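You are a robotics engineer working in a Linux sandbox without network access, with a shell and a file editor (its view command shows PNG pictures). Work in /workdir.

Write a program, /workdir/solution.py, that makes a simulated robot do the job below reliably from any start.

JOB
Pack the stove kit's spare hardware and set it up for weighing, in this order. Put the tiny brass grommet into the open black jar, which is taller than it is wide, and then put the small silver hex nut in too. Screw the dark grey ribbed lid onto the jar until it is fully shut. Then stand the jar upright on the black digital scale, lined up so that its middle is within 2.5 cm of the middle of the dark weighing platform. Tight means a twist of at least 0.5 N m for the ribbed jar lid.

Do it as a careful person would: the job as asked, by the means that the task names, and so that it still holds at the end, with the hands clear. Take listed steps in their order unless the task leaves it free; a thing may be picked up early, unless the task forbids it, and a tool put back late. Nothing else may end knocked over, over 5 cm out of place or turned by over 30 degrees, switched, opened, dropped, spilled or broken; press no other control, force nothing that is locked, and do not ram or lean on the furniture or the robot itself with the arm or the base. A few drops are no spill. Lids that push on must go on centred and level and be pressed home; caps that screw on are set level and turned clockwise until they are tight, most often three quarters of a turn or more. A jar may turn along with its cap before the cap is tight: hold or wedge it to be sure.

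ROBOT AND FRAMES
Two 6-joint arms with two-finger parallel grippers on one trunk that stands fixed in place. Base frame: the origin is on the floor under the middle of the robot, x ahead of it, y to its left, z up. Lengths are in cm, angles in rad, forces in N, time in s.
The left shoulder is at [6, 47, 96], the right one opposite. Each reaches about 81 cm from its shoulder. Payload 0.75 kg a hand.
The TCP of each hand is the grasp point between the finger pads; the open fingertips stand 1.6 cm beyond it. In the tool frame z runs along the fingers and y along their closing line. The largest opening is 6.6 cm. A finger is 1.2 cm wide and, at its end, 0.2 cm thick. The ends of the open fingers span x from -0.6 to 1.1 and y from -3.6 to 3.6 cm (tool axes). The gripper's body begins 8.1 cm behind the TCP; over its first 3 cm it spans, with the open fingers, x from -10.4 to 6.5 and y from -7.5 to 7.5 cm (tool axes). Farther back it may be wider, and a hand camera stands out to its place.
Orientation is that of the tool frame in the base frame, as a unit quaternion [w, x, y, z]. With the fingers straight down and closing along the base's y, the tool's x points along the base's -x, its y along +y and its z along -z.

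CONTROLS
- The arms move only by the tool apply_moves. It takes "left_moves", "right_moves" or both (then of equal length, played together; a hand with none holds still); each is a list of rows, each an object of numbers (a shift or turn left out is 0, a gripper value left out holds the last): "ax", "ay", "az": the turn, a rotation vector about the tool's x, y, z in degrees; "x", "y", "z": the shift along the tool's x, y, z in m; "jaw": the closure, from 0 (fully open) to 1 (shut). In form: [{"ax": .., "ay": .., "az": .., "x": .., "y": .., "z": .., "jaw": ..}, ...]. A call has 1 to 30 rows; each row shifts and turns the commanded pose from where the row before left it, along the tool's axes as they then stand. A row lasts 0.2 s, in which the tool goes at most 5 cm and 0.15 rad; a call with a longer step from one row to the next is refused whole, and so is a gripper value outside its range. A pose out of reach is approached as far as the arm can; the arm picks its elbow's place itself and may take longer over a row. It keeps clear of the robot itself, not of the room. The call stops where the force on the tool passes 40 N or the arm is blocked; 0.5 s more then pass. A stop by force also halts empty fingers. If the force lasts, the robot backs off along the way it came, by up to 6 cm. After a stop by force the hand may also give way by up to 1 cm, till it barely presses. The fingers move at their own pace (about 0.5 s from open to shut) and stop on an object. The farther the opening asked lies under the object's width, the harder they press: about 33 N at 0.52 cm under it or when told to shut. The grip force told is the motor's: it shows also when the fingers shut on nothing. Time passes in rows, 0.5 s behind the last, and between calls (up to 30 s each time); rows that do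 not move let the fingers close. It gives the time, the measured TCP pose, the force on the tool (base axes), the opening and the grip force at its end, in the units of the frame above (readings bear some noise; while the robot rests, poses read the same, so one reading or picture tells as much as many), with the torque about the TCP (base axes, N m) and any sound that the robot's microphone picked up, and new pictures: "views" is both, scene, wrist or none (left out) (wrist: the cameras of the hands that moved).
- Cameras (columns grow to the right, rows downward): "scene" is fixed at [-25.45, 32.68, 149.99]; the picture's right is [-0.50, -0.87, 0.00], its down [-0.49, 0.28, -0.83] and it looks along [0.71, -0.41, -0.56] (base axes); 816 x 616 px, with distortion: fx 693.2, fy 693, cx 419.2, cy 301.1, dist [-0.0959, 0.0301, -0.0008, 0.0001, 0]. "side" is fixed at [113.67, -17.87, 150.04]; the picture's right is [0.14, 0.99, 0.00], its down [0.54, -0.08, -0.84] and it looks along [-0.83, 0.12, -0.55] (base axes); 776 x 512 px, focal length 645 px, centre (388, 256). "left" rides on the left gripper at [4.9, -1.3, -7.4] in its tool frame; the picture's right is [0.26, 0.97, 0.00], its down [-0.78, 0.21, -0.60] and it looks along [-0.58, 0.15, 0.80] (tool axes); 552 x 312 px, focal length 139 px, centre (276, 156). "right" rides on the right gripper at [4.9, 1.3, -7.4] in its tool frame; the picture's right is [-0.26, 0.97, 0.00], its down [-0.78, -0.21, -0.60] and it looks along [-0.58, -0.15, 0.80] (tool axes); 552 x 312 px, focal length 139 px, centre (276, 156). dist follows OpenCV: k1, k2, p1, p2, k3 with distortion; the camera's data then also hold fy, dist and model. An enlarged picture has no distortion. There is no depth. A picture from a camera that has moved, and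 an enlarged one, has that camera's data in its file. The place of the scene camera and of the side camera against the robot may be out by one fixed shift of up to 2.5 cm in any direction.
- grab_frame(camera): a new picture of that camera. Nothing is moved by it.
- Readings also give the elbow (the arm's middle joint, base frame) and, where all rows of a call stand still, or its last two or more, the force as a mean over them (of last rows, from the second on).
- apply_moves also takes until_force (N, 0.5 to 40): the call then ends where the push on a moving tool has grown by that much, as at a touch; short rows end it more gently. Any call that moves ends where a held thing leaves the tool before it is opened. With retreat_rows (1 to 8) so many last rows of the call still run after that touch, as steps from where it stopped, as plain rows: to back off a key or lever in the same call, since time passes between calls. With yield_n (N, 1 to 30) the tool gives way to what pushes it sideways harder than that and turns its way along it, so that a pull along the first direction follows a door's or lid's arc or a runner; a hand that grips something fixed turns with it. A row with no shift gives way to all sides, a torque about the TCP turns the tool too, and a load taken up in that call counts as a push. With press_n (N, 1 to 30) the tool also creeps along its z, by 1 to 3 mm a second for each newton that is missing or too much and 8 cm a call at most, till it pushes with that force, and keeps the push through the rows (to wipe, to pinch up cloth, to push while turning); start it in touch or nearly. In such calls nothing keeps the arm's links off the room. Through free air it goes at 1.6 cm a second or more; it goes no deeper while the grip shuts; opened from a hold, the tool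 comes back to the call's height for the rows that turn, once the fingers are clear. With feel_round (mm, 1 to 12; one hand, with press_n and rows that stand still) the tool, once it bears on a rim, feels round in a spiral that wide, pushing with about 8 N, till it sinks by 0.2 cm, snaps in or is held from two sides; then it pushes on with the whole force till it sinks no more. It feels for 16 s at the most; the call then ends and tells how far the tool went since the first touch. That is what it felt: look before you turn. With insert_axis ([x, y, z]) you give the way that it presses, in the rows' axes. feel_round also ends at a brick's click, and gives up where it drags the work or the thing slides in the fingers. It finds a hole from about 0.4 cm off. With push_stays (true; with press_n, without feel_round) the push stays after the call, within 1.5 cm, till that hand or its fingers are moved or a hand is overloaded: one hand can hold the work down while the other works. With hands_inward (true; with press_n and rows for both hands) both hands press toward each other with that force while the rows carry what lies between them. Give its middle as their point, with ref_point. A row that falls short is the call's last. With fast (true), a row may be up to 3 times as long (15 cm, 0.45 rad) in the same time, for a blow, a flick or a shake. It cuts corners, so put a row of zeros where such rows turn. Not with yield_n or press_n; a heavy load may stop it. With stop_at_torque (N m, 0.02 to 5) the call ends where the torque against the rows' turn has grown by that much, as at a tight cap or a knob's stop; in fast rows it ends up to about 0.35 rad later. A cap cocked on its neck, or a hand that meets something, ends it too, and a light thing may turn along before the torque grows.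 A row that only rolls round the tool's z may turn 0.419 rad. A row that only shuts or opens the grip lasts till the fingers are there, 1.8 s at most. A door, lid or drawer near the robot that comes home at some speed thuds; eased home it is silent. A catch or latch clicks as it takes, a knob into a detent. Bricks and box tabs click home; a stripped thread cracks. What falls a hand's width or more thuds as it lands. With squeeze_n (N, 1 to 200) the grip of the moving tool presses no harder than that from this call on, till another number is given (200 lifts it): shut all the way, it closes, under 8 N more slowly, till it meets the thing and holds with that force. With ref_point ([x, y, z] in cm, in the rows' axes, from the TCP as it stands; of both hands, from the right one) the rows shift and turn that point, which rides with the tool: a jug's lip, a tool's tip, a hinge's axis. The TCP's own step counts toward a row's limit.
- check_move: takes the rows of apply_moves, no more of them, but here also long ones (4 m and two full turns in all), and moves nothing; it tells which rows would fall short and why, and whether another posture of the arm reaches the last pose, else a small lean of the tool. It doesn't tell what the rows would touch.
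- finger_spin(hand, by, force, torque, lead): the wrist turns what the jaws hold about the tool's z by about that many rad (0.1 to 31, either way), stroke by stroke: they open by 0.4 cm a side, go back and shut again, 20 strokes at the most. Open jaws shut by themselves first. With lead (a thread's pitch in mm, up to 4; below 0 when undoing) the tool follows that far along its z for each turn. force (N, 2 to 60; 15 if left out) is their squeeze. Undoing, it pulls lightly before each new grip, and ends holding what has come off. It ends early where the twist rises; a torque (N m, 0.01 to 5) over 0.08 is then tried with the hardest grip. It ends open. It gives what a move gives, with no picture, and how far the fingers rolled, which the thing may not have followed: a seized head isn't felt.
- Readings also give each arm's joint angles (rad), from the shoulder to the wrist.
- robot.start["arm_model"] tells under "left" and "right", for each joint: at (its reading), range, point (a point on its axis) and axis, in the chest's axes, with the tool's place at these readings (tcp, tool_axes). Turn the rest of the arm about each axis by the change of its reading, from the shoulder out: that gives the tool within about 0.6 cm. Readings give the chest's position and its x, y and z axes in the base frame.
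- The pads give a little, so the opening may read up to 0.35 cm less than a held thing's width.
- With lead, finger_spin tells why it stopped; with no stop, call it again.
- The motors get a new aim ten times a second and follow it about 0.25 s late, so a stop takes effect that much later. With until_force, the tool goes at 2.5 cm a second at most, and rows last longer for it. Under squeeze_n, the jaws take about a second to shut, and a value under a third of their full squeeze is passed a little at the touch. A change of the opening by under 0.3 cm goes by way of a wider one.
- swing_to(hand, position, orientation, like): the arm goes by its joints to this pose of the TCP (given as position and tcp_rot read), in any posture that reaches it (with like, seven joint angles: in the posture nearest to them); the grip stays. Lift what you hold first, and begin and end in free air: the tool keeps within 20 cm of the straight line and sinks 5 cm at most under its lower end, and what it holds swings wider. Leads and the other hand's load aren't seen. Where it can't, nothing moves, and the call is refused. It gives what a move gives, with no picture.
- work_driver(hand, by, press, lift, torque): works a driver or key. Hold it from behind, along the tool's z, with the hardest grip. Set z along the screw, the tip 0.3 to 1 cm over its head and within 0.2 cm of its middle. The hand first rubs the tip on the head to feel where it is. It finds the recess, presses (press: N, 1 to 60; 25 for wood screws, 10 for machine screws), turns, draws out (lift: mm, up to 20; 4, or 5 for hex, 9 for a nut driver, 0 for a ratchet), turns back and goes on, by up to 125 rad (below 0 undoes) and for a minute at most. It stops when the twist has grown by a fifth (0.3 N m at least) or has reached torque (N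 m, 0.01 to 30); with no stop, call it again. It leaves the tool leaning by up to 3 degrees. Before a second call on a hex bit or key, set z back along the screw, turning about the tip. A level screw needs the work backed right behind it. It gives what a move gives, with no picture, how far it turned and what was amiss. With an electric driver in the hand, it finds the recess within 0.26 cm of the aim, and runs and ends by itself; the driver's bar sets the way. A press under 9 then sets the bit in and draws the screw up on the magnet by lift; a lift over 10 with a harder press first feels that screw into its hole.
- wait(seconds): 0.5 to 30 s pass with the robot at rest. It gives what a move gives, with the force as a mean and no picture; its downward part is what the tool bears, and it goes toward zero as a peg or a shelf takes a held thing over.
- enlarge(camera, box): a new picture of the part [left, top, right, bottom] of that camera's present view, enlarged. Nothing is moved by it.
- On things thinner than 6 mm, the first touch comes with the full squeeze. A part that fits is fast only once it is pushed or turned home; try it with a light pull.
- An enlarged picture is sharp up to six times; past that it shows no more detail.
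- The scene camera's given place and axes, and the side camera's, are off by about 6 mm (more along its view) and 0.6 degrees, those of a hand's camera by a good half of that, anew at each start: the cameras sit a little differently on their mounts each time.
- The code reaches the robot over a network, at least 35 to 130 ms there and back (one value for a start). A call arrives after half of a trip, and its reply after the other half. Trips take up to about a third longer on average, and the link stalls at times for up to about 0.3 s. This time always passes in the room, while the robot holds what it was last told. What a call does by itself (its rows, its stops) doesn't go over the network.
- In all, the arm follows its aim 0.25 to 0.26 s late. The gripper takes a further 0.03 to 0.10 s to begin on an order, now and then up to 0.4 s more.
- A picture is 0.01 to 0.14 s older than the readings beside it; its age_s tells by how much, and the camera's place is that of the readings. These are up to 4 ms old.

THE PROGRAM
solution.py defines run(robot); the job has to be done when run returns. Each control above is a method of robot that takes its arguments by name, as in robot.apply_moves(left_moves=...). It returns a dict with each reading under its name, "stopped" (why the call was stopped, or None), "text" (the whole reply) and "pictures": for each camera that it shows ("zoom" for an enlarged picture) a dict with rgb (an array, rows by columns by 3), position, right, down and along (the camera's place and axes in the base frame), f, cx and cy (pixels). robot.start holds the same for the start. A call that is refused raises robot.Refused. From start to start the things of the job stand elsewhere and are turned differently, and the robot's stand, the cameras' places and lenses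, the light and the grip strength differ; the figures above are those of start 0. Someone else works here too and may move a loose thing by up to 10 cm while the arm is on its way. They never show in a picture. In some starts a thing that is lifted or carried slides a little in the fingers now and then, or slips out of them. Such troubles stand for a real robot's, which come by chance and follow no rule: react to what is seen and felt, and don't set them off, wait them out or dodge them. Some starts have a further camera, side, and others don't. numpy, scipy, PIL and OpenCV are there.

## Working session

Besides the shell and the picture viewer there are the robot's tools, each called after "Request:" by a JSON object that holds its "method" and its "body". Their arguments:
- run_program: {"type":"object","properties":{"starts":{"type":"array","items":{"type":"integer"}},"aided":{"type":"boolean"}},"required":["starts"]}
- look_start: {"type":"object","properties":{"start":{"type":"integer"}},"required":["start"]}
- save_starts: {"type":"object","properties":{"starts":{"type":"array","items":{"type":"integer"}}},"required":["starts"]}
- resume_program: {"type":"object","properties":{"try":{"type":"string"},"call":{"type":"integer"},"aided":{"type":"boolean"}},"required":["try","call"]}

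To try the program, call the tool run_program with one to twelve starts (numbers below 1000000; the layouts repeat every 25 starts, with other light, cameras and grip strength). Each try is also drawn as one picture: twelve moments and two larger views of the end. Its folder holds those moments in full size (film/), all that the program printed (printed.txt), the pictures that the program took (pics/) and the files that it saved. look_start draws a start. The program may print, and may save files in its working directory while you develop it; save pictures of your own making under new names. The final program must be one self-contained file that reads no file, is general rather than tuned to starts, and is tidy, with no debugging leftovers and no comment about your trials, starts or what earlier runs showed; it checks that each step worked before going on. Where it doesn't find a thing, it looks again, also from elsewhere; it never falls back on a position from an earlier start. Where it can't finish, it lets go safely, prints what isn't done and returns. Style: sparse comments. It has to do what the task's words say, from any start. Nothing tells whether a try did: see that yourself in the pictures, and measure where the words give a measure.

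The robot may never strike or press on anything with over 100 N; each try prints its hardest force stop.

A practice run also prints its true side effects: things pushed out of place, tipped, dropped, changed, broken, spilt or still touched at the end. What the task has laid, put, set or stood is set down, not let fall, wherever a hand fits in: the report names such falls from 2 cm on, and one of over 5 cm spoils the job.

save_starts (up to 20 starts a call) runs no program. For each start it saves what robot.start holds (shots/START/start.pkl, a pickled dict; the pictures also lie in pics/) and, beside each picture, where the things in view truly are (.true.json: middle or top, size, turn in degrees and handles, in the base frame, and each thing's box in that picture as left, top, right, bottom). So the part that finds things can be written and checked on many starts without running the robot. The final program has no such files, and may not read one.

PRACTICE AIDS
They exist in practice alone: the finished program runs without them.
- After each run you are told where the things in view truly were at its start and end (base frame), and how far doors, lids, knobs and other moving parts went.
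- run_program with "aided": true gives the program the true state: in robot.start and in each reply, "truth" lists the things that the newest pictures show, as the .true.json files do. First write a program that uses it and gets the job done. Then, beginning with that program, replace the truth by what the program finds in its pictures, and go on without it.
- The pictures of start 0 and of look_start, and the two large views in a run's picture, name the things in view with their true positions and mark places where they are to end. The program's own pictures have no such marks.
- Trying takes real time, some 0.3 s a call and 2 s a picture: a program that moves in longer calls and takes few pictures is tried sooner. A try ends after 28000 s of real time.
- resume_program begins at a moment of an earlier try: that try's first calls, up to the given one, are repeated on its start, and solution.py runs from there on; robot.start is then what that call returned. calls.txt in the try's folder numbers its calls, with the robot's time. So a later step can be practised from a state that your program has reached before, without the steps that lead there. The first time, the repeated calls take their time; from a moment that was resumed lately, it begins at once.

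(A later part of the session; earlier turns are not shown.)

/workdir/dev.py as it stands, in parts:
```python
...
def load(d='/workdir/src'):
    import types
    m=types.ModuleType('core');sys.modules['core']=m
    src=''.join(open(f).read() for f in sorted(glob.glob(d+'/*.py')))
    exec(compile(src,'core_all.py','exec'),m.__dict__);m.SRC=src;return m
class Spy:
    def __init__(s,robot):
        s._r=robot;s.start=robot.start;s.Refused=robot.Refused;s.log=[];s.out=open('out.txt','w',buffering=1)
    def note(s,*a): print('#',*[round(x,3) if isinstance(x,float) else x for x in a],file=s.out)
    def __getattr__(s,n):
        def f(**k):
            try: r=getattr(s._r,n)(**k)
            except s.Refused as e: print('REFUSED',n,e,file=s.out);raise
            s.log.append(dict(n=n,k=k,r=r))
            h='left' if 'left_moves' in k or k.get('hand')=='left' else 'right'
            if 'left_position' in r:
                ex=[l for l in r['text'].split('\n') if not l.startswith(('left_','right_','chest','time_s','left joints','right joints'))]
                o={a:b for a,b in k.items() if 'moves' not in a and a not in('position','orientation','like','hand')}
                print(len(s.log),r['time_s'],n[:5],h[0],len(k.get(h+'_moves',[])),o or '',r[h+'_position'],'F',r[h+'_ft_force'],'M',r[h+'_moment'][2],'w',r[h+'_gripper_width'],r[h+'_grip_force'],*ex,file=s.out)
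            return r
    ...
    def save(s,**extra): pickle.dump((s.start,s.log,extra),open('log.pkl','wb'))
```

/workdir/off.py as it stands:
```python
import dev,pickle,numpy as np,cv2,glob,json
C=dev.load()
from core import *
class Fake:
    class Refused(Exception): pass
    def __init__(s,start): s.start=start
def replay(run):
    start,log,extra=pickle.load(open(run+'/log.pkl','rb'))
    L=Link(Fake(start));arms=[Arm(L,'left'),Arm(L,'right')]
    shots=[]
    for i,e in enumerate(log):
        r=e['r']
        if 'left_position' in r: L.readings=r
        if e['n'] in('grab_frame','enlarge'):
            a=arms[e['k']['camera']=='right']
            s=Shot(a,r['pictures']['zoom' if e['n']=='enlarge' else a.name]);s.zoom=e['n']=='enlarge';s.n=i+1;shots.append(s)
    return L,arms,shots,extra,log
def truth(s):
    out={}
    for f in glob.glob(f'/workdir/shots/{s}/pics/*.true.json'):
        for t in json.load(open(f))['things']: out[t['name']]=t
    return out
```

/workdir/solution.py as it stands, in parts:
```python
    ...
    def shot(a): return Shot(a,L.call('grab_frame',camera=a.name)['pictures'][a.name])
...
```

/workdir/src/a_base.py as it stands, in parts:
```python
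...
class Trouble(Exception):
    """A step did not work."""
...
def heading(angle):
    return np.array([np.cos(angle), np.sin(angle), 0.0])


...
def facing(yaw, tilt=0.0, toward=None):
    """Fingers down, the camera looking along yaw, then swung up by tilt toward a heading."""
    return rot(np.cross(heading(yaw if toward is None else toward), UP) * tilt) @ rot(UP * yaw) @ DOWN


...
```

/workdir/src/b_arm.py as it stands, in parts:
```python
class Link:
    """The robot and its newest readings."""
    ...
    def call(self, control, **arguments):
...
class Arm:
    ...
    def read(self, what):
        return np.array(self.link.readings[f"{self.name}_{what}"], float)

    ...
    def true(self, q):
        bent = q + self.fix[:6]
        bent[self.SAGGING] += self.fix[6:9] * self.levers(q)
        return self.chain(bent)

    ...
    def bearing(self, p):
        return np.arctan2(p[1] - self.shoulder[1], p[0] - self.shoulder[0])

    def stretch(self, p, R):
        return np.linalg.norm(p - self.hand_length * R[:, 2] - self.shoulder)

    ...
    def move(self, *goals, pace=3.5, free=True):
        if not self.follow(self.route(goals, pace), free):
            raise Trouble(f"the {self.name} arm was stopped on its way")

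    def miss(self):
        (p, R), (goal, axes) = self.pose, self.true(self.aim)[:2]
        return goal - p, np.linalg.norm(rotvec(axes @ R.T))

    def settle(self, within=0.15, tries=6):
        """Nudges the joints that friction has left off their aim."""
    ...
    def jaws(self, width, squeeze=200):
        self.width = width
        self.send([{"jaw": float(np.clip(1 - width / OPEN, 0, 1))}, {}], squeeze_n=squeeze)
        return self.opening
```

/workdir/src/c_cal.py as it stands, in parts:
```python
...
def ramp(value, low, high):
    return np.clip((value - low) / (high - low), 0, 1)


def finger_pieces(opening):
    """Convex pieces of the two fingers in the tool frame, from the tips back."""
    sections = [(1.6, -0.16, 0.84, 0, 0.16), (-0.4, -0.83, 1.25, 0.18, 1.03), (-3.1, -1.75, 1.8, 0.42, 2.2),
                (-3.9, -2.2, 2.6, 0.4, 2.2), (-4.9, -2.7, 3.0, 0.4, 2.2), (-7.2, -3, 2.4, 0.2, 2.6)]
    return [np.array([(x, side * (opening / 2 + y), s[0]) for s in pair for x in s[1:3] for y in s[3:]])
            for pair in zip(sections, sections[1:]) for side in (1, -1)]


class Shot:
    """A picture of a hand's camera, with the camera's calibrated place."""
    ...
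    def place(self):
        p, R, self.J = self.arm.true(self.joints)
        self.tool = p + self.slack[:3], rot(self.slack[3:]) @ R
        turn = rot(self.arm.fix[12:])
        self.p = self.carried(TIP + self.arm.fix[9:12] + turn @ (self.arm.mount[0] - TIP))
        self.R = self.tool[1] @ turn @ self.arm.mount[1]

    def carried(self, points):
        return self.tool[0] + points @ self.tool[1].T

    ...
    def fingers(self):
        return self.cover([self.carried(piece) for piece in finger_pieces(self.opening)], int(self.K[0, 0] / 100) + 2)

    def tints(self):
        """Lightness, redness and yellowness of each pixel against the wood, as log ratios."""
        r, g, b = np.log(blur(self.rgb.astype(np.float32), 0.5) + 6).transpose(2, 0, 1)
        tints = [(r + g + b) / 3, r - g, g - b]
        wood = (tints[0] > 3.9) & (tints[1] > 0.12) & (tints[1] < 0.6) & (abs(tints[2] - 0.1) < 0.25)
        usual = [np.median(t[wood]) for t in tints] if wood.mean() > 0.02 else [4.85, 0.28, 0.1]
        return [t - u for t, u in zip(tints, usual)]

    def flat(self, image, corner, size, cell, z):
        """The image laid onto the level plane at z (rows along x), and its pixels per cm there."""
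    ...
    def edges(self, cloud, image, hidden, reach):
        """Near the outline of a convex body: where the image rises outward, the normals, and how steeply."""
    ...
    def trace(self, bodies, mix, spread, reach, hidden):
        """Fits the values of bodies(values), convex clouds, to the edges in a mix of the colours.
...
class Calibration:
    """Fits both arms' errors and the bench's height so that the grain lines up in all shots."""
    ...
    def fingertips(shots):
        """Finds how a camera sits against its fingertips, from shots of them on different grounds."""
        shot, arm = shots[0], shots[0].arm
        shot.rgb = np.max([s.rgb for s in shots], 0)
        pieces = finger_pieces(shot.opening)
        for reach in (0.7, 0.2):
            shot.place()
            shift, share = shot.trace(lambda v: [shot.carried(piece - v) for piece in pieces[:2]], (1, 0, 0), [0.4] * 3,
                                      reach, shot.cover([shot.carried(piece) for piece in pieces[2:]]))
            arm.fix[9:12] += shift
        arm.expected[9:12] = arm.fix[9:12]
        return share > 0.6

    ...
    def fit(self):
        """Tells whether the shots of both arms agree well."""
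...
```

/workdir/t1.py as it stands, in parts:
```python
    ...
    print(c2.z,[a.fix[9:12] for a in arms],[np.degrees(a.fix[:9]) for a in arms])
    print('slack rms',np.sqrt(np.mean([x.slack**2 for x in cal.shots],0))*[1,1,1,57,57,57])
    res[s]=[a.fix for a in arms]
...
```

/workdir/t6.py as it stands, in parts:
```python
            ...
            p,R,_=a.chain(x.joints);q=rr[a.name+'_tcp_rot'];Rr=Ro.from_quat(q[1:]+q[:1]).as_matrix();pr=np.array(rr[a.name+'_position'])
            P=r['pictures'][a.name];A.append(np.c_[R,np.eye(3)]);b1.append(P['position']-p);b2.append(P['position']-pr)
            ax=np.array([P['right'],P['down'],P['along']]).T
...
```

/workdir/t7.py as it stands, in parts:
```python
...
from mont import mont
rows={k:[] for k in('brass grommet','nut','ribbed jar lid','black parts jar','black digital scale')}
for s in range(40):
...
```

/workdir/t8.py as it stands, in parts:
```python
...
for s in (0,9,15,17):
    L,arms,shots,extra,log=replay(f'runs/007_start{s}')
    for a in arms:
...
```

View /workdir/v/a.png

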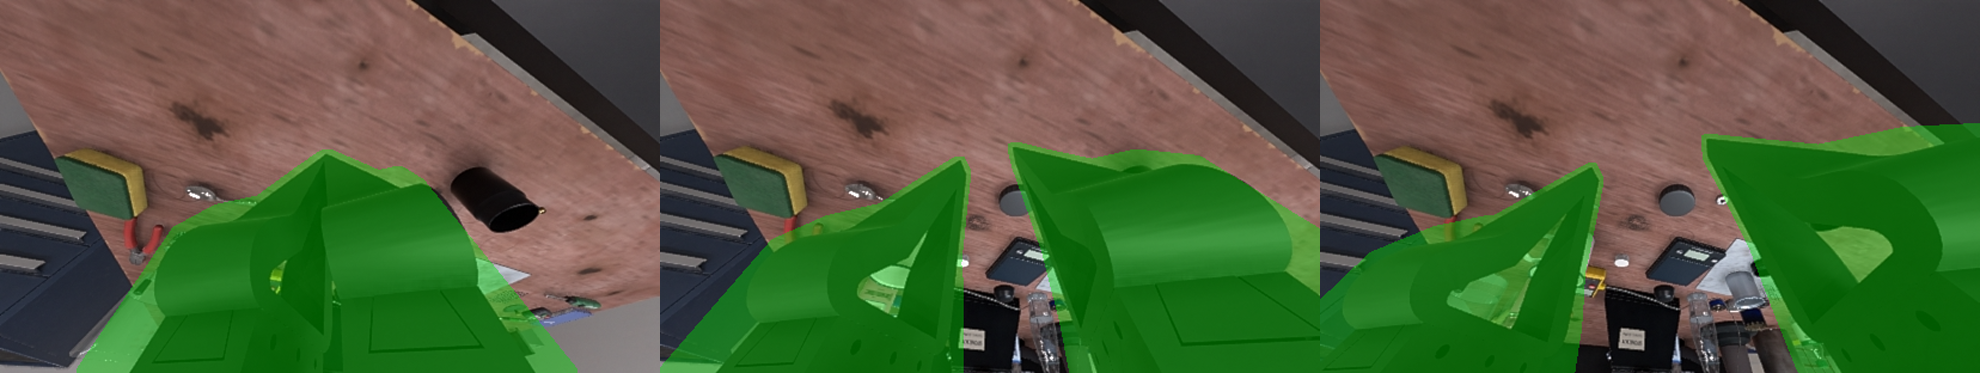

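```bash
cd /workdir && sed -i 's/shot.rgb = np.max(\[s.rgb for s in shots\], 0)/shot.rgb = np.max([s.rgb for s in shots], 0).clip(0, 140)/' src/c_cal.py && cat > src/d_see.py <<'EOF'
def rings(*levels):
    angles = np.linspace(0, 2 * np.pi, 48, endpoint=False)
    return np.array([(radius * np.cos(a), radius * np.sin(a), z) for radius, z in levels for a in angles])


class Thing:
    """A round thing that stands on the bench: its shape, its look and where it was last seen."""

    CORNER, CELL, SIZE = np.array([14.0, -52.0]), 0.2, (260, 540)

    def __init__(self, name, profile, shade, mix, traced=None):
        self.name, self.shade, self.mix = name, shade, mix
        self.reshape(profile, traced)
        self.p = None

    def reshape(self, profile, traced=None):
        self.cloud, self.traced = rings(*profile), rings(*(traced or profile))
        self.radius, self.height = np.max(profile, 0)

    def evidence(self, shot, bench):
        """For each place on the bench: how much the shot looks like the thing there, and how well it is seen."""
        light, red, yellow = shot.tints()
        wood = ramp(abs(red), 0.22, 0.12) * ramp(abs(yellow), 0.2, 0.1) * ramp(light, -1.2, -0.8)
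        image = np.dstack([self.shade(light, red, yellow), wood, np.ones_like(wood)]) * ~shot.fingers()[..., None]
        half = int((self.radius + 1.3) / self.CELL)
        distance = np.hypot(*np.mgrid[-half:half + 1, -half:half + 1]) * self.CELL

        def mean(height, region):
            laid, detail = shot.flat(image.astype(np.float32), self.CORNER, self.SIZE, self.CELL, bench + height)
            shade, wooden, seen = cv2.filter2D(laid, -1, region / region.sum()).transpose(2, 0, 1)
            return shade / np.maximum(seen, 0.05), wooden / np.maximum(seen, 0.05), seen, detail

        disc, ring = distance < 0.85 * self.radius, abs(distance - self.radius - 0.8) < 0.35
        inside, _, seen, detail = mean(self.height, disc)
        around, wooden, _, _ = mean(self.height, ring)
        if self.height > 2 * self.radius:
            inside = np.minimum(inside, mean(self.height / 2, disc)[0])
            around, wooden = around / 2, 2 * wooden
        score = np.maximum(inside - around, 0) * ramp(wooden, 0.1, 0.7)
        return score, ramp(seen, 0.6, 0.9) * ramp(detail * min(self.radius, 1), 1.2, 5)

    def candidates(self, shots, bench):
        """The likeliest places, each with its score, best first."""
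        scores, weights = np.array([self.evidence(shot, bench) for shot in shots]).transpose(1, 0, 2, 3)
        fused, found = (scores * weights).sum(0) / (weights.sum(0) + 0.15), []
        for _ in range(4):
            i, j = np.unravel_index(fused.argmax(), fused.shape)
            found.append((np.r_[self.CORNER + np.array([i, j]) * self.CELL, bench], float(fused[i, j])))
            cv2.circle(fused, (int(j), int(i)), int((self.radius + 1.5) / self.CELL), 0, -1)
        return found

    def measure(self, shot, p, reach=0.5):
        """The place near p at which the outline fits best, and the share of it that lies on edges."""
        shift, share = shot.trace(lambda v: [self.traced + p + np.r_[v, 0]], self.mix, [1, 1], reach, shot.fingers())
        return p + np.r_[shift, 0], share


def brassy(light, red, yellow):
    return ramp(yellow, 0.1, 0.3)


def silvery(light, red, yellow):
    return ramp(red, -0.1, -0.2) * ramp(light, -0.2, 0.2) * ramp(yellow, 0.15, 0.05)


def grey(light, red, yellow):
    return ramp(red, -0.15, -0.25) * ramp(abs(light + 0.3), 0.8, 0.6)


def black(light, red, yellow):
    return ramp(light, -0.7, -1.1)


def the_things():
    return (Thing("grommet", [(0.67, 0), (0.65, 0.3), (0.4, 0.7)], brassy, (0, 0, 1)),
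            Thing("nut", [(0.9, 0), (0.9, 0.8)], silvery, (0, 0, -1), [(0.85, 0.8)]),
            Thing("lid", [(2.8, 0), (2.8, 1.7)], grey, (1, 0, -0.4)),
            Thing("jar", [(2.8, 0), (2.8, 5.7), (2.55, 7.6)], black, (1, 0, 0)))


EOF
cat > t9.py <<'EOF'
from off import *
import time
NAMES=dict(grommet='brass grommet',nut='nut',lid='ribbed jar lid',jar='black parts jar')
out={}
for s in (0,9,15,17):
    L,arms,shots,extra,log=replay(f'runs/007_start{s}');T=truth(s)
    for a in arms: Calibration.fingertips([x for x in shots if x.zoom and x.arm is a][2:])
    cal=Calibration(arms);cal.shots=[x for x in shots if not x.zoom][:16]
    for x in cal.shots: x.place()
    print(s,cal.fit(),cal.z,'slack rms',np.sqrt(np.mean([x.slack**2 for x in cal.shots],0))*[1,1,1,57,57,57])
    out[s]=([a.fix for a in arms],cal.z,[x.slack for x in cal.shots])
pickle.dump(out,open('v/cal.pkl','wb'))
EOF
python3 t9.py
cat > t10.py <<'EOF'
from off import *
import time
NAMES=dict(grommet='brass grommet',nut='nut',lid='ribbed jar lid',jar='black parts jar')
cals=pickle.load(open('v/cal.pkl','rb'))
for s in (0,9,15,17):
    L,arms,shots,extra,log=replay(f'runs/007_start{s}');T=truth(s)
    fix,z,sl=cals[s]
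    for a,f in zip(arms,fix): a.fix=f
    S=[x for x in shots if not x.zoom][:16]
    for x,k in zip(S,sl): x.slack=k
    for x in shots: x.place()
    for th in the_things():
        t=time.time();c=th.candidates(S,z);tr=np.array(T[NAMES[th.name]]['centre'])
        print(s,th.name,tr[:2],'err',c[0][0][:2]-tr[:2],round(c[0][1],2),'|',[(p[:2].round(1).tolist(),round(v,2)) for p,v in c[1:3]],round(time.time()-t,1))
        m=[th.measure(x,c[0][0]) for x in shots];m=np.array([np.r_[p[:2]-tr[:2],q] for p,q in m]);g=m[m[:,2]>.5]
        print('     measured',len(g),g[:,:2].mean(0),g[:,:2].std(0),np.sort(m[:,2])[::-1][:8])
EOF
python3 t10.py
```

```text
0 True 86.09791028485296 slack rms [0.02 0.03 0.04 0.05 0.04 0.07]
9 True 86.38547498460233 slack rms [0.03 0.02 0.04 0.06 0.04 0.08]
15 True 85.82039998090096 slack rms [0.04 0.03 0.05 0.07 0.06 0.07]
17 True 85.8934393955401 slack rms [0.03 0.03 0.03 0.08 0.04 0.07]
0 grommet [42.5 33.2] err [  7.3 -61.4] 0.35 | [([42.4, 32.8], 0.29), ([49.6, -33.8], 0.26)] 0.8
     measured 7 [  7.66 -61.34] [0.32 0.49] [0.75 0.64 0.63 0.57 0.56 0.55 0.51 0.44]
0 nut [34.9  3.6] err [0.1 0. ] 0.82 | [([51.0, -19.0], 0.49), ([48.0, 20.4], 0.4)] 0.8
     measured 13 [ 0.05 -0.08] [0.05 0.07] [1. 1. 1. 1. 1. 1. 1. 1.]
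0 lid [43.  3.] err [-0.2  0. ] 0.88 | [([53.0, 9.4], 0.33), ([50.4, -19.0], 0.28)] 0.8
     measured 13 [ 0.07 -0.02] [0.04 0.08] [1.   1.   1.   1.   1.   0.99 0.98 0.95]
0 jar [34.4 13.9] err [ 0.  -0.3] 0.82 | [([33.8, 9.4], 0.31), ([22.4, -16.0], 0.22)] 1.1
     measured 11 [ 0.11 -0.16] [0.1  0.11] [0.85 0.82 0.81 0.8  0.79 0.79 0.68 0.62]
9 grommet [32.5 13.2] err [0.3 0. ] 0.45 | [([49.8, -47.6], 0.31), ([57.8, -48.2], 0.16)] 0.8
     measured 11 [0.26 0.13] [0.04 0.09] [1.   1.   1.   1.   0.99 0.98 0.97 0.95]
9 nut [ 40.1 -10.2] err [0.1 0.2] 0.75 | [([51.0, -39.0], 0.52), ([48.0, 0.6], 0.41)] 0.7
     measured 11 [0.14 0.25] [0.08 0.19] [1.   1.   1.   1.   1.   1.   1.   0.79]
9 lid [ 43. -17.] err [0.  0.4] 0.95 | [([62.6, 52.8], 0.41), ([53.2, -10.0], 0.31)] 0.8
     measured 15 [0.18 0.19] [0.03 0.08] [1.   1.   1.   1.   1.   1.   0.99 0.99]
9 jar [33.1 -2.9] err [0.3 0.1] 0.87 | [([22.6, -17.0], 0.24), ([23.0, 9.0], 0.22)] 1.1
     measured 11 [0.27 0.07] [0.06 0.13] [0.88 0.88 0.86 0.71 0.68 0.67 0.59 0.58]
15 grommet [ 27.6 -11.9] err [-0.6 -0.1] 0.54 | [([51.4, 52.0], 0.16), ([51.4, 54.2], 0.1)] 0.7
     measured 13 [-0.6  -0.14] [0.05 0.11] [1.   1.   1.   0.99 0.95 0.94 0.94 0.93]
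15 nut [ 25.3 -16. ] err [-0.5  0. ] 0.7 | [([49.6, -50.2], 0.52), ([62.4, -28.8], 0.39)] 0.7
     measured 12 [-0.63 -0.02] [0.06 0.14] [1. 1. 1. 1. 1. 1. 1. 1.]
15 lid [ 43. -27.] err [-0.8 -0.2] 0.81 | [([52.0, 53.2], 0.56), ([63.0, 43.6], 0.54)] 0.7
     measured 15 [-0.78 -0.44] [0.05 0.12] [1.   1.   1.   0.98 0.98 0.97 0.97 0.91]
15 jar [ 41.7 -10.6] err [-0.5 -0.4] 0.85 | [([22.0, 2.4], 0.31), ([41.0, -6.8], 0.28)] 1.1
     measured 13 [-0.47 -0.47] [0.13 0.14] [0.93 0.82 0.81 0.78 0.76 0.75 0.73 0.7 ]
17 grommet [42.7 29.1] err [0.1 0.1] 0.43 | [([63.2, -23.2], 0.35), ([55.4, -22.8], 0.34)] 0.8
     measured 9 [0.27 0.34] [0.05 0.06] [1.   1.   0.96 0.94 0.87 0.84 0.82 0.8 ]
17 nut [28.8 15. ] err [0.4 0.2] 0.77 | [([56.6, -13.6], 0.41), ([53.0, 25.4], 0.37)] 0.8
     measured 16 [0.41 0.15] [0.03 0.2 ] [1.   1.   1.   1.   1.   1.   1.   0.99]
17 lid [48.  8.] err [0.2 0.4] 0.97 | [([58.4, 14.8], 0.33), ([56.0, -13.8], 0.29)] 0.8
     measured 12 [0.46 0.4 ] [0.06 0.06] [1.   1.   1.   0.99 0.99 0.99 0.99 0.99]
17 jar [35.5 18.9] err [0.3 0.1] 0.86 | [([35.6, 14.6], 0.44), ([25.0, -5.0], 0.15)] 1.2
     measured 12 [0.41 0.3 ] [0.09 0.17] [0.87 0.85 0.83 0.79 0.79 0.76 0.72 0.71]
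```

```bash
cd /workdir && head -8 runs/007_start0/calls.txt | cut -c1-200; cat runs/007_start0/printed.txt | tail -5; cat > t11.py <<'EOF'
from off import *
for s in range(25):
    T=truth(s);o=[]
    for n in('brass grommet','nut','black parts jar','ribbed jar lid','scale platform'):
        if n not in T: o.append('   -   ');continue
        p=np.array(T[n].get('centre',T[n].get('top')))[:2];o.append('(%3.0f,%3.0f) %2.0f/%2.0f'%(*p,gap(p,(6,47)),gap(p,(6,-47))))
    st=pickle.load(open(f'shots/{s}/start.pkl','rb'))
    print(s,' | '.join(o),st['chest position'],np.round(st['left_position']),np.round(st['right_position']))
EOF
python3 t11.py
```

```text
1 1.8 s apply_moves
2 3.6 s apply_moves
3 5.4 s apply_moves
4 6.8 s apply_moves
5 8.3 s apply_moves
6 8.4 s grab_frame
7 10.2 s apply_moves
8 10.3 s grab_frame
0 ( 42, 33) 39/88 | ( 35,  4) 52/58 | ( 34, 14) 44/67 | ( 43,  3) 57/62 | ( 62, 14) 65/83 [-0.0, 0.0, 95.99] [ 34.  32. 112.] [ 30. -47. 116.]
1 ( 37, 26) 38/79 | ( 26,  8) 44/58 | ( 33, 12) 45/65 | ( 43,  8) 54/66 | ( 62, 19) 63/87 [-0.02, 0.01, 95.99] [ 39.  42. 112.] [ 30. -47. 116.]
2 ( 30, 30) 29/80 | ( 35,  4) 52/58 | ( 33, 12) 44/65 | ( 43,  3) 57/62 | ( 62, 14) 65/83 [0.01, 0.01, 95.99] [ 31.  32. 116.] [ 30. -47. 116.]
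3 ( 27, 14) 40/64 | ( 34,  8) 48/62 | ( 32,  2) 52/55 | ( 43, -2) 61/58 | ( 62,  9) 68/79 [0.01, 0.01, 95.98] [ 29.  21. 112.] [ 28.  -7. 112.]
4 ( 33, 21) 38/73 | ( 30,  8) 45/60 | ( 31, 15) 41/66 | ( 43,  3) 57/62 | ( 62, 14) 65/83 [0.01, 0.01, 95.99] [ 32.  26. 112.] [ 30. -47. 116.]
5 ( 31, 22) 35/74 | ( 36,  5) 52/60 | ( 39, 16) 46/71 | ( 43,  3) 57/62 | ( 62, 14) 65/83 [-0.01, -0.02, 95.99] [ 29.  21. 115.] [ 29.  -5. 112.]
6 ( 34, 16) 42/69 | ( 37,  7) 50/62 | ( 49, 14) 54/74 | ( 48,  3) 61/65 | ( 67, 14) 70/86 [0.02, 0.01, 96.0] [ 32.  26. 112.] [ 30. -47. 116.]
7 ( 25, 25) 29/74 | ( 26,  7) 45/58 | ( 41, 16) 47/73 | ( 43,  3) 57/62 | ( 62, 14) 65/83 [0.0, 0.0, 96.01] [ 29.  30. 112.] [ 30. -47. 116.]
8 ( 36, 20) 41/73 | ( 27, 11) 42/61 | ( 45, 19) 48/76 | ( 43,  8) 54/66 | ( 62, 19) 63/87 [-0.0, 0.0, 95.99] [ 31.  33. 112.] [ 30. -47. 116.]
9 ( 32, 13) 43/66 | ( 40,-10) 67/50 | ( 33, -3) 57/52 | ( 43,-17) 74/48 | ( 62, -6) 77/70 [0.0, -0.01, 96.02] [ 28.   6. 112.] [ 30. -19. 112.]
10 ( 34, 38) 30/90 | ( 36,  1) 55/57 | ( 43, 16) 48/73 | ( 43,  8) 54/66 | ( 62, 19) 63/87 [0.01, -0.0, 95.99] [ 31.  35. 115.] [ 30. -47. 116.]
11 ( 41, 33) 38/87 | ( 26,  8) 44/59 | ( 31, 13) 42/65 | ( 43,  8) 54/66 | ( 62, 19) 63/87 [0.01, -0.0, 96.0] [ 33.  33. 112.] [ 30. -47. 116.]
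12 ( 36, 38) 32/90 | ( 28, 11) 42/62 | ( 32, 17) 40/69 |    -    | ( 62, 14) 65/83 [-0.03, 0.0, 96.0] [ 33.  38. 115.] [ 30. -47. 116.]
13 ( 29, 14) 40/66 | ( 27, 18) 36/68 | ( 36, 19) 41/73 | ( 43,  3) 57/62 | ( 62, 14) 65/83 [-0.0, -0.0, 96.0] [ 37.  39. 112.] [ 30. -47. 116.]
14 ( 34, 26) 35/78 | ( 23,  8) 43/57 | ( 39, 19) 43/74 | ( 43,  3) 57/62 | ( 62, 14) 65/83 [-0.02, 0.0, 96.01] [ 31.  28. 112.] [ 30. -47. 116.]
15 ( 28,-12) 63/41 | ( 25,-16) 66/37 | ( 42,-11) 68/51 | ( 43,-27) 83/42 | ( 62,-16) 84/64 [-0.01, -0.02, 96.02] [ 40.  47. 112.] [ 32. -32. 112.]
16 ( 33, 19) 39/72 | ( 31,  1) 53/54 | ( 43, 13) 50/71 | ( 43,  3) 57/62 | ( 62, 14) 65/83 [-0.01, -0.0, 95.99] [ 34.  31. 112.] [ 28.  -6. 112.]
17 ( 43, 29) 41/84 | ( 29, 15) 39/66 | ( 36, 19) 41/72 | ( 48,  8) 57/69 | ( 67, 19) 67/90 [-0.02, -0.0, 96.02] [ 33.  30. 112.] [ 30. -47. 116.]
18 ( 38, 40) 33/93 | ( 38, 14) 46/69 | ( 33, 19) 39/71 | ( 43,  3) 57/62 | ( 62, 14) 65/83 [0.02, -0.01, 96.0] [ 32.  32. 112.] [ 30. -47. 116.]
19 ( 31, 32) 29/83 | ( 22, 11) 40/60 | ( 29, 20) 35/71 |    -    | ( 62, 19) 63/87 [0.0, -0.02, 96.02] [ 31.  45. 116.] [ 30. -47. 116.]
20 ( 45, 26) 45/83 | ( 34, -2) 56/53 | ( 45,  8) 55/67 | ( 43, -2) 61/58 | ( 62,  9) 68/79 [-0.0, -0.0, 95.99] [ 30.  18. 112.] [ 28.  -8. 112.]
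21 ( 31, 27) 32/78 | ( 28, 10) 43/61 | ( 43, 11) 52/68 | ( 48,  3) 61/65 | ( 67, 14) 70/86 [0.01, 0.02, 96.0] [ 31.  28. 112.] [ 30. -47. 116.]
22 ( 43, 27) 42/83 | ( 26, 14) 39/64 | ( 32, 18) 39/70 | ( 43,  3) 57/62 | ( 62, 14) 65/83 [0.01, 0.01, 96.0] [ 37.  34. 112.] [ 30. -47. 116.]
23 ( 44, 11) 52/70 | ( 35, 14) 44/67 | ( 43, 19) 46/76 | ( 43,  3) 57/62 | ( 62, 14) 65/83 [0.02, -0.01, 96.0] [ 29.  21. 112.] [ 30. -47. 116.]
24 ( 40, 32) 37/86 | ( 28, 18) 36/69 | ( 35, 20) 40/73 |    -    | ( 62, 14) 65/83 [0.01, 0.0, 96.0] [ 27.  32. 120.] [ 30. -47. 116.]
```

```bash
cd /workdir && python3 - <<'EOF'
d=open('src/d_see.py').read()
d=d.replace("""        image = np.dstack([self.shade(light, red, yellow), wood, np.ones_like(wood)]) * ~shot.fingers()[..., None]
""","""        hidden = shot.fingers()
        if self.shade is not black:
            across = int(shot.K[0, 0] / 14)
            hidden |= cv2.morphologyEx(np.uint8(light < -1.2), cv2.MORPH_OPEN, np.ones((across, across))) > 0
        image = np.dstack([self.shade(light, red, yellow), wood, np.ones_like(wood)]) * ~hidden[..., None]
""").replace("ramp(wooden, 0.1, 0.7)","ramp(wooden, 0.3, 0.8)")
open('src/d_see.py','w').write(d)
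EOF
python3 t10.py | grep -v measured
cat > src/e_job.py <<'EOF'
def hand_points(opening):
    """Points on the fingers, rail, camera and body of a hand, in the tool frame."""
    steps = np.linspace(0, 1, 4)[:, None, None]
    fingers = [(piece[:4] + steps * (piece[4:] - piece[:4])).reshape(-1, 3) for piece in finger_pieces(opening)]
    boxes = [((-3, 2.5), (-7.5, 7.5), (-10.3, -7.3)), ((4.4, 6.8), (-2.7, 2.7), (-9.1, -6.7)),
             ((-10.4, -3), (-2.1, 2.1), (-16, -10))]
    return np.vstack(fingers + [np.stack(np.meshgrid(*(np.linspace(*span, 5) for span in box)), -1).reshape(-1, 3)
                                for box in boxes])


class Job:
    # x, y, height over the bench, outward tilt and roll of the left hand; the right one mirrors them.
    VIEWS = [(38, 32, 24, 0.1, 0), (43, 16, 24, 0.25, 0), (50, 10, 19, 0.6, 0), (35, 3, 18, 0.15, 0),
             (32, 12, 16, 0, 1.7), (32, 24, 22, 0, 2.8), (28, 26, 14, -0.15, 0.3), (34, 20, 16, 0, -1.7)]
    TRAVEL = 13.0

    def __init__(self, robot):
        self.link = Link(robot)
        self.arms = [Arm(self.link, "left"), Arm(self.link, "right")]
        self.grommet, self.nut, self.lid, self.jar = self.things = the_things()
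        self.bench = BENCH_GUESS
        self.shots = []

    def other(self, arm):
        return self.arms[1 - self.arms.index(arm)]

    def shot(self, arm):
        return Shot(arm, self.link.call("grab_frame", camera=arm.name)["pictures"][arm.name])

    def close_up(self, shot, cloud, margin=1.3):
        size = np.array(shot.rgb.shape[1::-1])
        pixels = shot.pixels(cloud)
        low, high = pixels.min(0), pixels.max(0)
        span = size * np.clip(margin * ((high - low) / size).max(), 1 / 6, 1)
        corner = np.clip((low + high - span) / 2, 0, size - span)
        box = [int(v) for v in np.r_[corner, corner + span]]
        return Shot(shot.arm, self.link.call("enlarge", camera=shot.arm.name, box=box)["pictures"]["zoom"])

    def view(self, arm, x, y, height, tilt=0.0, roll=0.0):
        p = np.array([x, y * (1 if arm.side > 0 else -0.8), self.bench + height])
        arm.move((p, facing(arm.bearing(p) + roll * arm.side, tilt, arm.bearing(p))))

    def park(self, arm):
        self.rise(arm)
        p = np.array([26, 36 * arm.side, self.bench + 24])
        arm.move((p, facing(arm.bearing(p))))

    def rise(self, arm):
        p, R = arm.true(arm.aim)[:2]
        if p[2] < self.bench + self.TRAVEL - 0.5:
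            arm.move(self.in_reach(arm, np.r_[p[:2], self.bench + self.TRAVEL], R))

    def in_reach(self, arm, p, R):
        """The pose with its fingers swung outward as far as its reach needs."""
        for _ in range(30):
            if arm.stretch(p, R) <= 58:
                break
            R = rot(np.cross(heading(arm.bearing(p)), UP) * 0.03) @ R
        return p, R

    def travel(self, arm, p, R):
        """Goes to a pose over the tops of the things."""
        if gap(arm.true(arm.aim)[0], p) > 2.5:
            self.rise(arm)
            arm.move(self.in_reach(arm, np.r_[p[:2], max(p[2], self.bench + self.TRAVEL)], R), (p, R))
        else:
            arm.move((p, R), pace=1.5)

    def survey(self):
        calibration = Calibration(self.arms)
        for arm in self.arms:
            self.park(arm)
            arm.jaws(OPEN)
        for arm in self.arms:
            tips = []
            for index, view in enumerate(self.VIEWS):
                self.view(arm, *view)
                shot = self.shot(arm)
                calibration.shots.append(shot)
                if index in (0, 3, 6, 7):
                    tips.append(self.close_up(shot, shot.carried(np.vstack(finger_pieces(OPEN)[:2])), 1.5))
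            self.park(arm)
            if not calibration.fingertips(tips):
                raise Trouble("the fingertips weren't seen")
        for shot in calibration.shots:
            shot.place()
        if not calibration.fit():
            raise Trouble("the pictures of the bench don't agree")
        self.bench, self.shots = calibration.z, calibration.shots
        for arm in self.arms:
            arm.aim = arm.aim
        for thing in self.things:
            thing.p = thing.candidates(self.shots, self.bench)[0][0]

    def spot(self, arm, thing):
        """Looks for the thing from where the hand is, and measures its place."""
        shot = self.shot(arm)
        for p, score in thing.candidates([shot], self.bench):
            if score < 0.15 or gap(p, thing.p) > 14:
                continue
            close = self.close_up(shot, thing.cloud + p, 1.8)
            p, share = thing.measure(close, p)
            self.link.robot.note("spot", thing.name, p, score, share)
            if share > 0.5:
                thing.p = p
                return True
        return False

    def clearance(self, p, R, opening, but):
        """The hand's least distance from the things that stand on the bench."""
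        points = p + hand_points(opening) @ R.T
        return min(np.maximum(np.linalg.norm((points - thing.p)[:, :2], axis=1) - thing.radius,
                              points[:, 2] - self.bench - thing.height).min()
                   for thing in self.things if thing is not but and thing.p is not None)

    def grip_pose(self, place, R, height):
        """The pose that has the fingertips round an upright axis at place, their lowest edge at this height."""
        p = place - R @ TIP
        p[2] = self.bench + height - (finger_pieces(0)[0] @ R.T)[:, 2].min()
        return p, R
EOF
```

```text
0 grommet [42.5 33.2] err [-0.1 -0.4] 0.29 | [([49.8, -28.2], 0.23), ([49.4, -33.6], 0.14)] 1.1
0 nut [34.9  3.6] err [0.1 0. ] 0.82 | [([51.0, -19.0], 0.4), ([48.0, 20.4], 0.31)] 1.0
0 lid [43.  3.] err [-0.2  0. ] 0.88 | [([50.4, -19.0], 0.28), ([65.8, -23.0], 0.22)] 0.9
0 jar [34.4 13.9] err [ 0.  -0.3] 0.82 | [([33.8, 9.4], 0.31), ([22.8, 20.4], 0.2)] 1.3
9 grommet [32.5 13.2] err [0.3 0. ] 0.45 | [([49.8, -47.6], 0.2), ([58.0, -48.2], 0.09)] 0.9
9 nut [ 40.1 -10.2] err [0.1 0.2] 0.75 | [([51.0, -39.0], 0.43), ([50.0, -28.8], 0.31)] 0.9
9 lid [ 43. -17.] err [0.  0.4] 0.95 | [([62.4, 52.4], 0.33), ([50.6, -38.4], 0.27)] 0.9
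9 jar [33.1 -2.9] err [0.3 0.1] 0.87 | [([22.8, -17.0], 0.21), ([23.2, -5.8], 0.2)] 1.4
15 grommet [ 27.6 -11.9] err [-0.6 -0.1] 0.54 | [([51.2, 52.0], 0.09), ([21.2, -27.4], 0.04)] 0.9
15 nut [ 25.3 -16. ] err [-0.5  0. ] 0.7 | [([49.6, -50.0], 0.44), ([48.8, -39.8], 0.37)] 0.7
15 lid [ 43. -27.] err [-1.  0.] 0.87 | [([63.2, 43.8], 0.52), ([51.8, 52.4], 0.47)] 0.8
15 jar [ 41.7 -10.6] err [-0.5 -0.4] 0.85 | [([22.0, 2.4], 0.31), ([41.0, -6.8], 0.28)] 1.2
17 grommet [42.7 29.1] err [0.1 0.1] 0.43 | [([63.2, -23.2], 0.23), ([55.4, -22.8], 0.22)] 0.8
17 nut [28.8 15. ] err [0.4 0.2] 0.77 | [([56.4, -13.6], 0.33), ([57.0, -15.8], 0.31)] 0.8
17 lid [48.  8.] err [0.2 0.4] 0.96 | [([56.0, -13.8], 0.29), ([58.2, 14.6], 0.23)] 0.8
17 jar [35.5 18.9] err [0.3 0.1] 0.86 | [([35.6, 14.6], 0.44), ([25.4, -4.8], 0.14)] 1.2
```

```bash
cd /workdir && python3 - <<'EOF'
e=open('src/e_job.py').read()
e=e.replace("""        for arm in self.arms:
            arm.aim = arm.aim
""","")
e+='''
    def nearest(self, p):
        return min(self.arms, key=lambda arm: gap(arm.shoulder, p))

    def plan_grip(self, arm, thing, height, opening):
        """The grip from above that keeps the hand clearest of the other things."""
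        bearing, plans = arm.bearing(thing.p), []
        for roll in np.arange(-2.4, 2.41, 0.2):
            p, R = self.grip_pose(thing.p, facing(bearing + roll), height)
            p, R = self.grip_pose(thing.p, self.in_reach(arm, p + 2 * UP, R)[1], height)
            plans.append((min(self.clearance(p, R, opening, thing), 1.5) - 0.2 * abs(roll), p, R))
        return max(plans, key=lambda plan: plan[0])[1:]

    def pick(self, arm, thing, height, opening, squeeze=200):
        arm.jaws(OPEN)
        for _ in range(4):
            before = thing.p
            p, R = self.plan_grip(arm, thing, height, opening)
            self.travel(arm, *self.in_reach(arm, np.r_[p[:2], max(p[2] + 4, self.bench + 10)], R))
            if not self.spot(arm, thing):
                raise Trouble(f"the {thing.name} wasn't found")
            if gap(before, thing.p) < 1.2:
                break
        p, R = self.grip_pose(thing.p, R, height)
        arm.jaws(opening)
        arm.move((p + UP * (thing.height - height + 0.6), R), pace=2)
        arm.settle(0.12)
        self.link.robot.note("above", *arm.miss())
        arm.move((p, R), pace=0.7, free=False)
        self.link.robot.note("down", *arm.miss())
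        self.close_up(self.shot(arm), thing.cloud + thing.p, 3)
        arm.jaws(0, squeeze)
        self.link.robot.note("shut", *arm.miss())
        arm.move(self.in_reach(arm, p + 1.5 * UP, R), pace=1, free=False)
        self.close_up(self.shot(arm), thing.cloud + thing.p + 1.5 * UP, 3)

    def over_jar(self, arm, height):
        """Measures the jar from straight above it, with the fingertips beyond it at this height."""
        R = facing(arm.bearing(self.jar.p))
        for _ in range(3):
            before = self.jar.p
            self.travel(arm, *self.in_reach(arm, *self.grip_pose(self.jar.p - 4.5 * R[:, 0], R, height)))
            if not self.spot(arm, self.jar):
                raise Trouble("the jar wasn't found")
            if gap(before, self.jar.p) < 2:
                return facing(arm.bearing(self.jar.p))

    def drop_in(self, arm, depth):
        R = self.over_jar(arm, 11)
        p, R = self.grip_pose(self.jar.p, R, self.jar.height + 0.8)
        arm.move((p + 2 * UP, R), (p, R), pace=2)
        arm.settle(0.1)
        self.link.robot.note("over", *arm.miss())
        arm.move((p - (0.8 + depth) * UP, R), pace=0.7, free=False)
        self.link.robot.note("in", *arm.miss())
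        self.shot(arm), self.shot(self.other(arm))
        arm.jaws(arm.opening + 0.45)
        arm.move((p + UP, R), pace=1, free=False)
        self.over_jar(arm, 11)
'''
open('src/e_job.py','w').write(e)
d=open('dev.py').read()
d+='''
def checkpoint(job,name):
    spy=job.link.robot;rd=job.link.readings;job.link.robot=None;job.link.readings=None
    spy.note('CHECKPOINT',name,'call',spy.base+len(spy.log),'time',rd['time_s'])
    pickle.dump((job,spy.base+len(spy.log),rd),open('cp_%s.pkl'%name,'wb'));job.link.robot=spy;job.link.readings=rd
def restore(robot,path):
    job,n,rd=pickle.load(open(path,'rb'));spy=Spy(robot);spy.base=n;job.link.robot=spy
    job.link.readings=robot.start if 'left_position' in robot.start else rd
    spy.note('restored',rd['left_position'],robot.start.get('left_position'));return job
'''
d=d.replace("s.log=[];","s.log=[];s.base=0;").replace("print(len(s.log),r","print(s.base+len(s.log),r")
open('dev.py','w').write(d)
EOF
cat > solution.py <<'EOF'
import sys; sys.path.insert(0,'/workdir')
import dev; C=dev.load(); from core import *
import time,traceback
def run(robot):
    spy=dev.Spy(robot);J=Job(spy)
    try:
        J.survey()
        spy.note(J.bench,*[t.p for t in J.things])
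        for a in J.arms: spy.note(np.degrees(a.fix[:9]),a.fix[9:12],np.degrees(a.fix[12:]))
        J.view(J.arms[0],26,36,23)
        dev.checkpoint(J,'survey')
        arm=J.nearest(J.jar.p)
        for t,sq,dep in((J.grommet,15,1.5),(J.nut,200,2.0)):
            J.pick(arm,t,-.05,3.2,sq);t.p=None
            J.drop_in(arm,dep)
        J.rise(arm)
        dev.checkpoint(J,'parts')
    except Exception: traceback.print_exc(file=spy.out)
    finally: spy.save(fix=[a.fix for a in J.arms],z=J.bench)
EOF
```

```text
(no output)
```

Request:
{"method": "run_program", "body": {"starts": [1,4,8,22]}}

```text
start 1: the program ran to its end; ended at 89 s after 48 calls; force stops 0; side effects: none; picture: runs/008_start1/film.png
truly, at the start (base frame, cm): brass grommet middle [37.1, 25.9, 86.4], turned -154.0 degrees; black parts jar middle [33.3, 11.6, 89.8], turned 14.0 degrees; nut middle [26.0, 7.6, 86.4], turned 92.0 degrees; scale platform top [62.2, 19.0, 87.8], turned -90.0 degrees; shallow black cup middle [52.8, 36.6, 87.1], turned -90.0 degrees; aluminium heat sheet middle [59.4, 43.0, 86.1], turned -90.0 degrees; aluminium pot middle [61.1, 36.3, 89.1], turned -90.0 degrees; scale power button middle [54.2, 23.3, 87.6], slid to -0.0 (shut 0.0, open 0.2); small mesh pot stand middle [63.9, 46.8, 88.0], turned -62.0 degrees; thermometer probe middle [75.6, 32.2, 98.1], turned -90.0 degrees; scale tare button middle [54.2, 14.7, 87.6], slid to -0.0 (shut 0.0, open 0.2); black digital scale middle [60.0, 19.0, 86.9], turned -90.0 degrees; clear water bottle middle [75.2, 32.9, 95.8], turned -90.0 degrees; sponge middle [54.0, -26.5, 87.6]; ribbed jar lid middle [43.0, 8.0, 86.8], turned -90.0 degrees; flat brown burner middle [71.5, 53.5, 86.7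], turned -30.0 degrees
truly, at the end (base frame, cm): brass grommet middle [37.1, 25.9, 86.4], turned -154.0 degrees; black parts jar middle [33.3, 11.6, 89.8], turned 14.0 degrees; nut middle [26.0, 7.6, 86.4], turned 92.0 degrees; scale platform top [62.2, 19.0, 87.8], turned -90.0 degrees; shallow black cup middle [52.8, 36.6, 87.1], turned -90.0 degrees; sponge middle [54.0, -26.5, 87.6]; scale power button middle [54.2, 23.3, 87.6], slid to -0.0 (shut 0.0, open 0.2); ribbed jar lid middle [43.0, 8.0, 86.8], turned -90.0 degrees; aluminium heat sheet middle [59.4, 43.0, 86.1], turned -90.0 degrees; aluminium pot middle [61.1, 36.3, 89.1], turned -90.0 degrees; teaspoon middle [50.5, -10.0, 86.7], turned -87.0 degrees; scale tare button middle [54.2, 14.7, 87.6], slid to -0.0 (shut 0.0, open 0.2); black digital scale middle [60.0, 19.0, 86.9], turned -90.0 degrees
truly, parts that move: scale power button slides from 0 (shut) to 2 (open) mm: -0 at the start, -0 to -0 on the way, -0 at the end; scale tare button slides from 0 (shut) to 2 (open) mm: -0 at the start, -0 to -0 on the way, -0 at the end; thermometer power button slides from 0 (shut) to 2 (open) mm: -0 at the start, -0 to -0 on the way, -0 at the end; thermometer unit button slides from 0 (shut) to 2 (open) mm: -0 at the start, -0 to -0 on the way, -0 at the end

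start 4: the program ran to its end; ended at 98 s after 61 calls; force stops 0; side effects: none; picture: runs/008_start4/film.png
truly, at the start (base frame, cm): brass grommet middle [33.3, 20.8, 86.4], turned -69.0 degrees; black parts jar middle [31.0, 14.6, 89.8], turned -125.0 degrees; nut middle [29.9, 8.3, 86.4], turned -58.0 degrees; scale platform top [62.2, 14.0, 87.8], turned -90.0 degrees; shallow black cup middle [52.8, 31.6, 87.1], turned -90.0 degrees; scale power button middle [54.2, 18.3, 87.6], slid to -0.0 (shut 0.0, open 0.2); ribbed jar lid middle [43.0, 3.0, 86.8], turned -90.0 degrees; scale tare button middle [54.2, 9.7, 87.6], slid to -0.0 (shut 0.0, open 0.2); aluminium pot middle [61.1, 31.3, 89.1], turned -90.0 degrees; aluminium heat sheet middle [59.4, 38.0, 86.1], turned -90.0 degrees; black digital scale middle [60.0, 14.0, 86.9], turned -90.0 degrees; sponge middle [54.0, -31.5, 87.6]; small mesh pot stand middle [63.9, 41.8, 88.0], turned -62.0 degrees; thermometer probe middle [75.6, 27.2, 98.1], turned -90.0 degrees
truly, at the end (base frame, cm): brass grommet middle [39.1, 18.3, 86.4], turned -150.0 degrees; black parts jar middle [35.9, 12.9, 89.8], turned -126.0 degrees; nut middle [29.9, 8.3, 86.4], turned -58.0 degrees; scale platform top [62.2, 14.0, 87.8], turned -90.0 degrees; ribbed jar lid middle [43.0, 3.0, 86.8], turned -90.0 degrees; scale power button middle [54.2, 18.3, 87.6], slid to -0.0 (shut 0.0, open 0.2); shallow black cup middle [52.8, 31.6, 87.1], turned -90.0 degrees; scale tare button middle [54.2, 9.7, 87.6], slid to -0.0 (shut 0.0, open 0.2); black digital scale middle [60.0, 14.0, 86.9], turned -90.0 degrees; aluminium pot middle [61.1, 31.3, 89.1], turned -90.0 degrees; aluminium heat sheet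 middle [59.4, 38.0, 86.1], turned -90.0 degrees; sponge middle [54.0, -31.5, 87.6]; white bottle cap middle [64.0, 0.5, 86.7], turned -90.0 degrees; small mesh pot stand middle [63.9, 41.8, 88.0], turned -62.0 degrees; teaspoon middle [50.5, -15.0, 86.7], turned -87.0 degrees; enamel mug middle [60.0, -12.0, 90.0], turned -120.0 degrees
truly, parts that move: scale power button slides from 0 (shut) to 2 (open) mm: -0 at the start, -0 to -0 on the way, -0 at the end; scale tare button slides from 0 (shut) to 2 (open) mm: -0 at the start, -0 to -0 on the way, -0 at the end; thermometer power button slides from 0 (shut) to 2 (open) mm: -0 at the start, -0 to -0 on the way, -0 at the end; thermometer unit button slides from 0 (shut) to 2 (open) mm: -0 at the start, -0 to -0 on the way, -0 at the end

start 8: the program ran to its end; ended at 91 s after 51 calls; force stops 0; side effects: none; picture: runs/008_start8/film.png
truly, at the start (base frame, cm): brass grommet middle [36.5, 19.5, 86.4], turned -12.0 degrees; black parts jar middle [44.8, 18.8, 89.8], turned -88.0 degrees; nut middle [26.8, 10.7, 86.4], turned -4.0 degrees; scale platform top [62.2, 19.0, 87.8], turned -90.0 degrees; shallow black cup middle [52.8, 36.6, 87.1], turned -90.0 degrees; scale power button middle [54.2, 23.3, 87.6], slid to -0.0 (shut 0.0, open 0.2); ribbed jar lid middle [43.0, 8.0, 86.8], turned -90.0 degrees; aluminium pot middle [61.1, 36.3, 89.1], turned -90.0 degrees; scale tare button middle [54.2, 14.7, 87.6], slid to -0.0 (shut 0.0, open 0.2); aluminium heat sheet middle [59.4, 43.0, 86.1], turned -90.0 degrees; black digital scale middle [60.0, 19.0, 86.9], turned -90.0 degrees; sponge middle [54.0, -26.5, 87.6]; small mesh pot stand middle [63.9, 46.8, 88.0],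 turned -62.0 degrees
truly, at the end (base frame, cm): brass grommet middle [36.5, 19.5, 86.4], turned -12.0 degrees; black parts jar middle [44.8, 18.8, 89.8], turned -88.0 degrees; nut middle [26.8, 10.7, 86.4], turned -4.0 degrees; scale platform top [62.2, 19.0, 87.8], turned -90.0 degrees; ribbed jar lid middle [43.0, 8.0, 86.8], turned -90.0 degrees; scale power button middle [54.2, 23.3, 87.6], slid to -0.0 (shut 0.0, open 0.2); scale tare button middle [54.2, 14.7, 87.6], slid to -0.0 (shut 0.0, open 0.2); shallow black cup middle [52.8, 36.6, 87.1], turned -90.0 degrees; black digital scale middle [60.0, 19.0, 86.9], turned -90.0 degrees; aluminium pot middle [61.1, 36.3, 89.1], turned -90.0 degrees; white bottle cap middle [64.0, 5.5, 86.7], turned -90.0 degrees; aluminium heat sheet middle [59.4, 43.0, 86.1], turned -90.0 degrees; enamel mug middle [60.0, -7.0, 90.0], turned -120.0 degrees; teaspoon middle [50.5, -10.0, 86.7], turned -87.0 degrees; sponge middle [54.0, -26.5, 87.6]; small mesh pot stand middle [63.9, 46.8, 88.0], turned -62.0 degrees
truly, parts that move: scale power button slides from 0 (shut) to 2 (open) mm: -0 at the start, -0 to -0 on the way, -0 at the end; scale tare button slides from 0 (shut) to 2 (open) mm: -0 at the start, -0 to -0 on the way, -0 at the end; thermometer power button slides from 0 (shut) to 2 (open) mm: -0 at the start, -0 to -0 on the way, -0 at the end; thermometer unit button slides from 0 (shut) to 2 (open) mm: -0 at the start, -0 to -0 on the way, -0 at the end

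start 22: the program ran to its end; ended at 136 s after 103 calls; force stops 0; side effects: none; picture: runs/008_start22/film.png
truly, at the start (base frame, cm): brass grommet middle [43.2, 27.0, 86.4], turned 43.0 degrees; black parts jar middle [32.0, 17.9, 89.8], turned 21.0 degrees; nut middle [26.0, 13.6, 86.4], turned -9.0 degrees; scale platform top [62.2, 14.0, 87.8], turned -90.0 degrees; shallow black cup middle [52.8, 31.6, 87.1], turned -90.0 degrees; aluminium pot middle [61.1, 31.3, 89.1], turned -90.0 degrees; scale power button middle [54.2, 18.3, 87.6], slid to -0.0 (shut 0.0, open 0.2); aluminium heat sheet middle [59.4, 38.0, 86.1], turned -90.0 degrees; small mesh pot stand middle [63.9, 41.8, 88.0], turned -62.0 degrees; scale tare button middle [54.2, 9.7, 87.6], slid to -0.0 (shut 0.0, open 0.2); black digital scale middle [60.0, 14.0, 86.9], turned -90.0 degrees; sponge middle [54.0, -31.5, 87.6]; ribbed jar lid middle [43.0, 3.0, 86.8], turned -90.0 degrees; thermometer probe middle [75.6, 27.2, 98.1], turned -90.0 degrees; clear water bottle middle [75.2, 27.9, 95.8], turned -90.0 degrees; braided probe lead middle [76.3, 26.2, 93.7]
truly, at the end (base frame, cm): brass grommet middle [32.4, 17.6, 86.8], turned 22.0 degrees; black parts jar middle [32.0, 17.8, 89.8], turned 20.0 degrees; nut middle [31.2, 17.9, 87.2], turned -104.0 degrees; scale platform top [62.2, 14.0, 87.8], turned -90.0 degrees; ribbed jar lid middle [43.0, 3.0, 86.8], turned -90.0 degrees; scale power button middle [54.2, 18.3, 87.6], slid to -0.0 (shut 0.0, open 0.2); scale tare button middle [54.2, 9.7, 87.6], slid to -0.0 (shut 0.0, open 0.2); shallow black cup middle [52.8, 31.6, 87.1], turned -90.0 degrees; black digital scale middle [60.0, 14.0,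 86.9], turned -90.0 degrees; aluminium pot middle [61.1, 31.3, 89.1], turned -90.0 degrees; white bottle cap middle [64.0, 0.5, 86.7], turned -90.0 degrees; aluminium heat sheet middle [59.4, 38.0, 86.1], turned -90.0 degrees; sponge middle [54.0, -31.5, 87.6]; enamel mug middle [60.0, -12.0, 90.0], turned -120.0 degrees; teaspoon middle [50.5, -15.0, 86.7], turned -87.0 degrees; small mesh pot stand middle [63.9, 41.8, 88.0], turned -62.0 degrees
truly, parts that move: scale power button slides from 0 (shut) to 2 (open) mm: -0 at the start, -0 to -0 on the way, -0 at the end; scale tare button slides from 0 (shut) to 2 (open) mm: -0 at the start, -0 to -0 on the way, -0 at the end; thermometer power button slides from 0 (shut) to 2 (open) mm: -0 at the start, -0 to -0 on the way, -0 at the end; thermometer unit button slides from 0 (shut) to 2 (open) mm: -0 at the start, -0 to -0 on the way, -0 at the end
```

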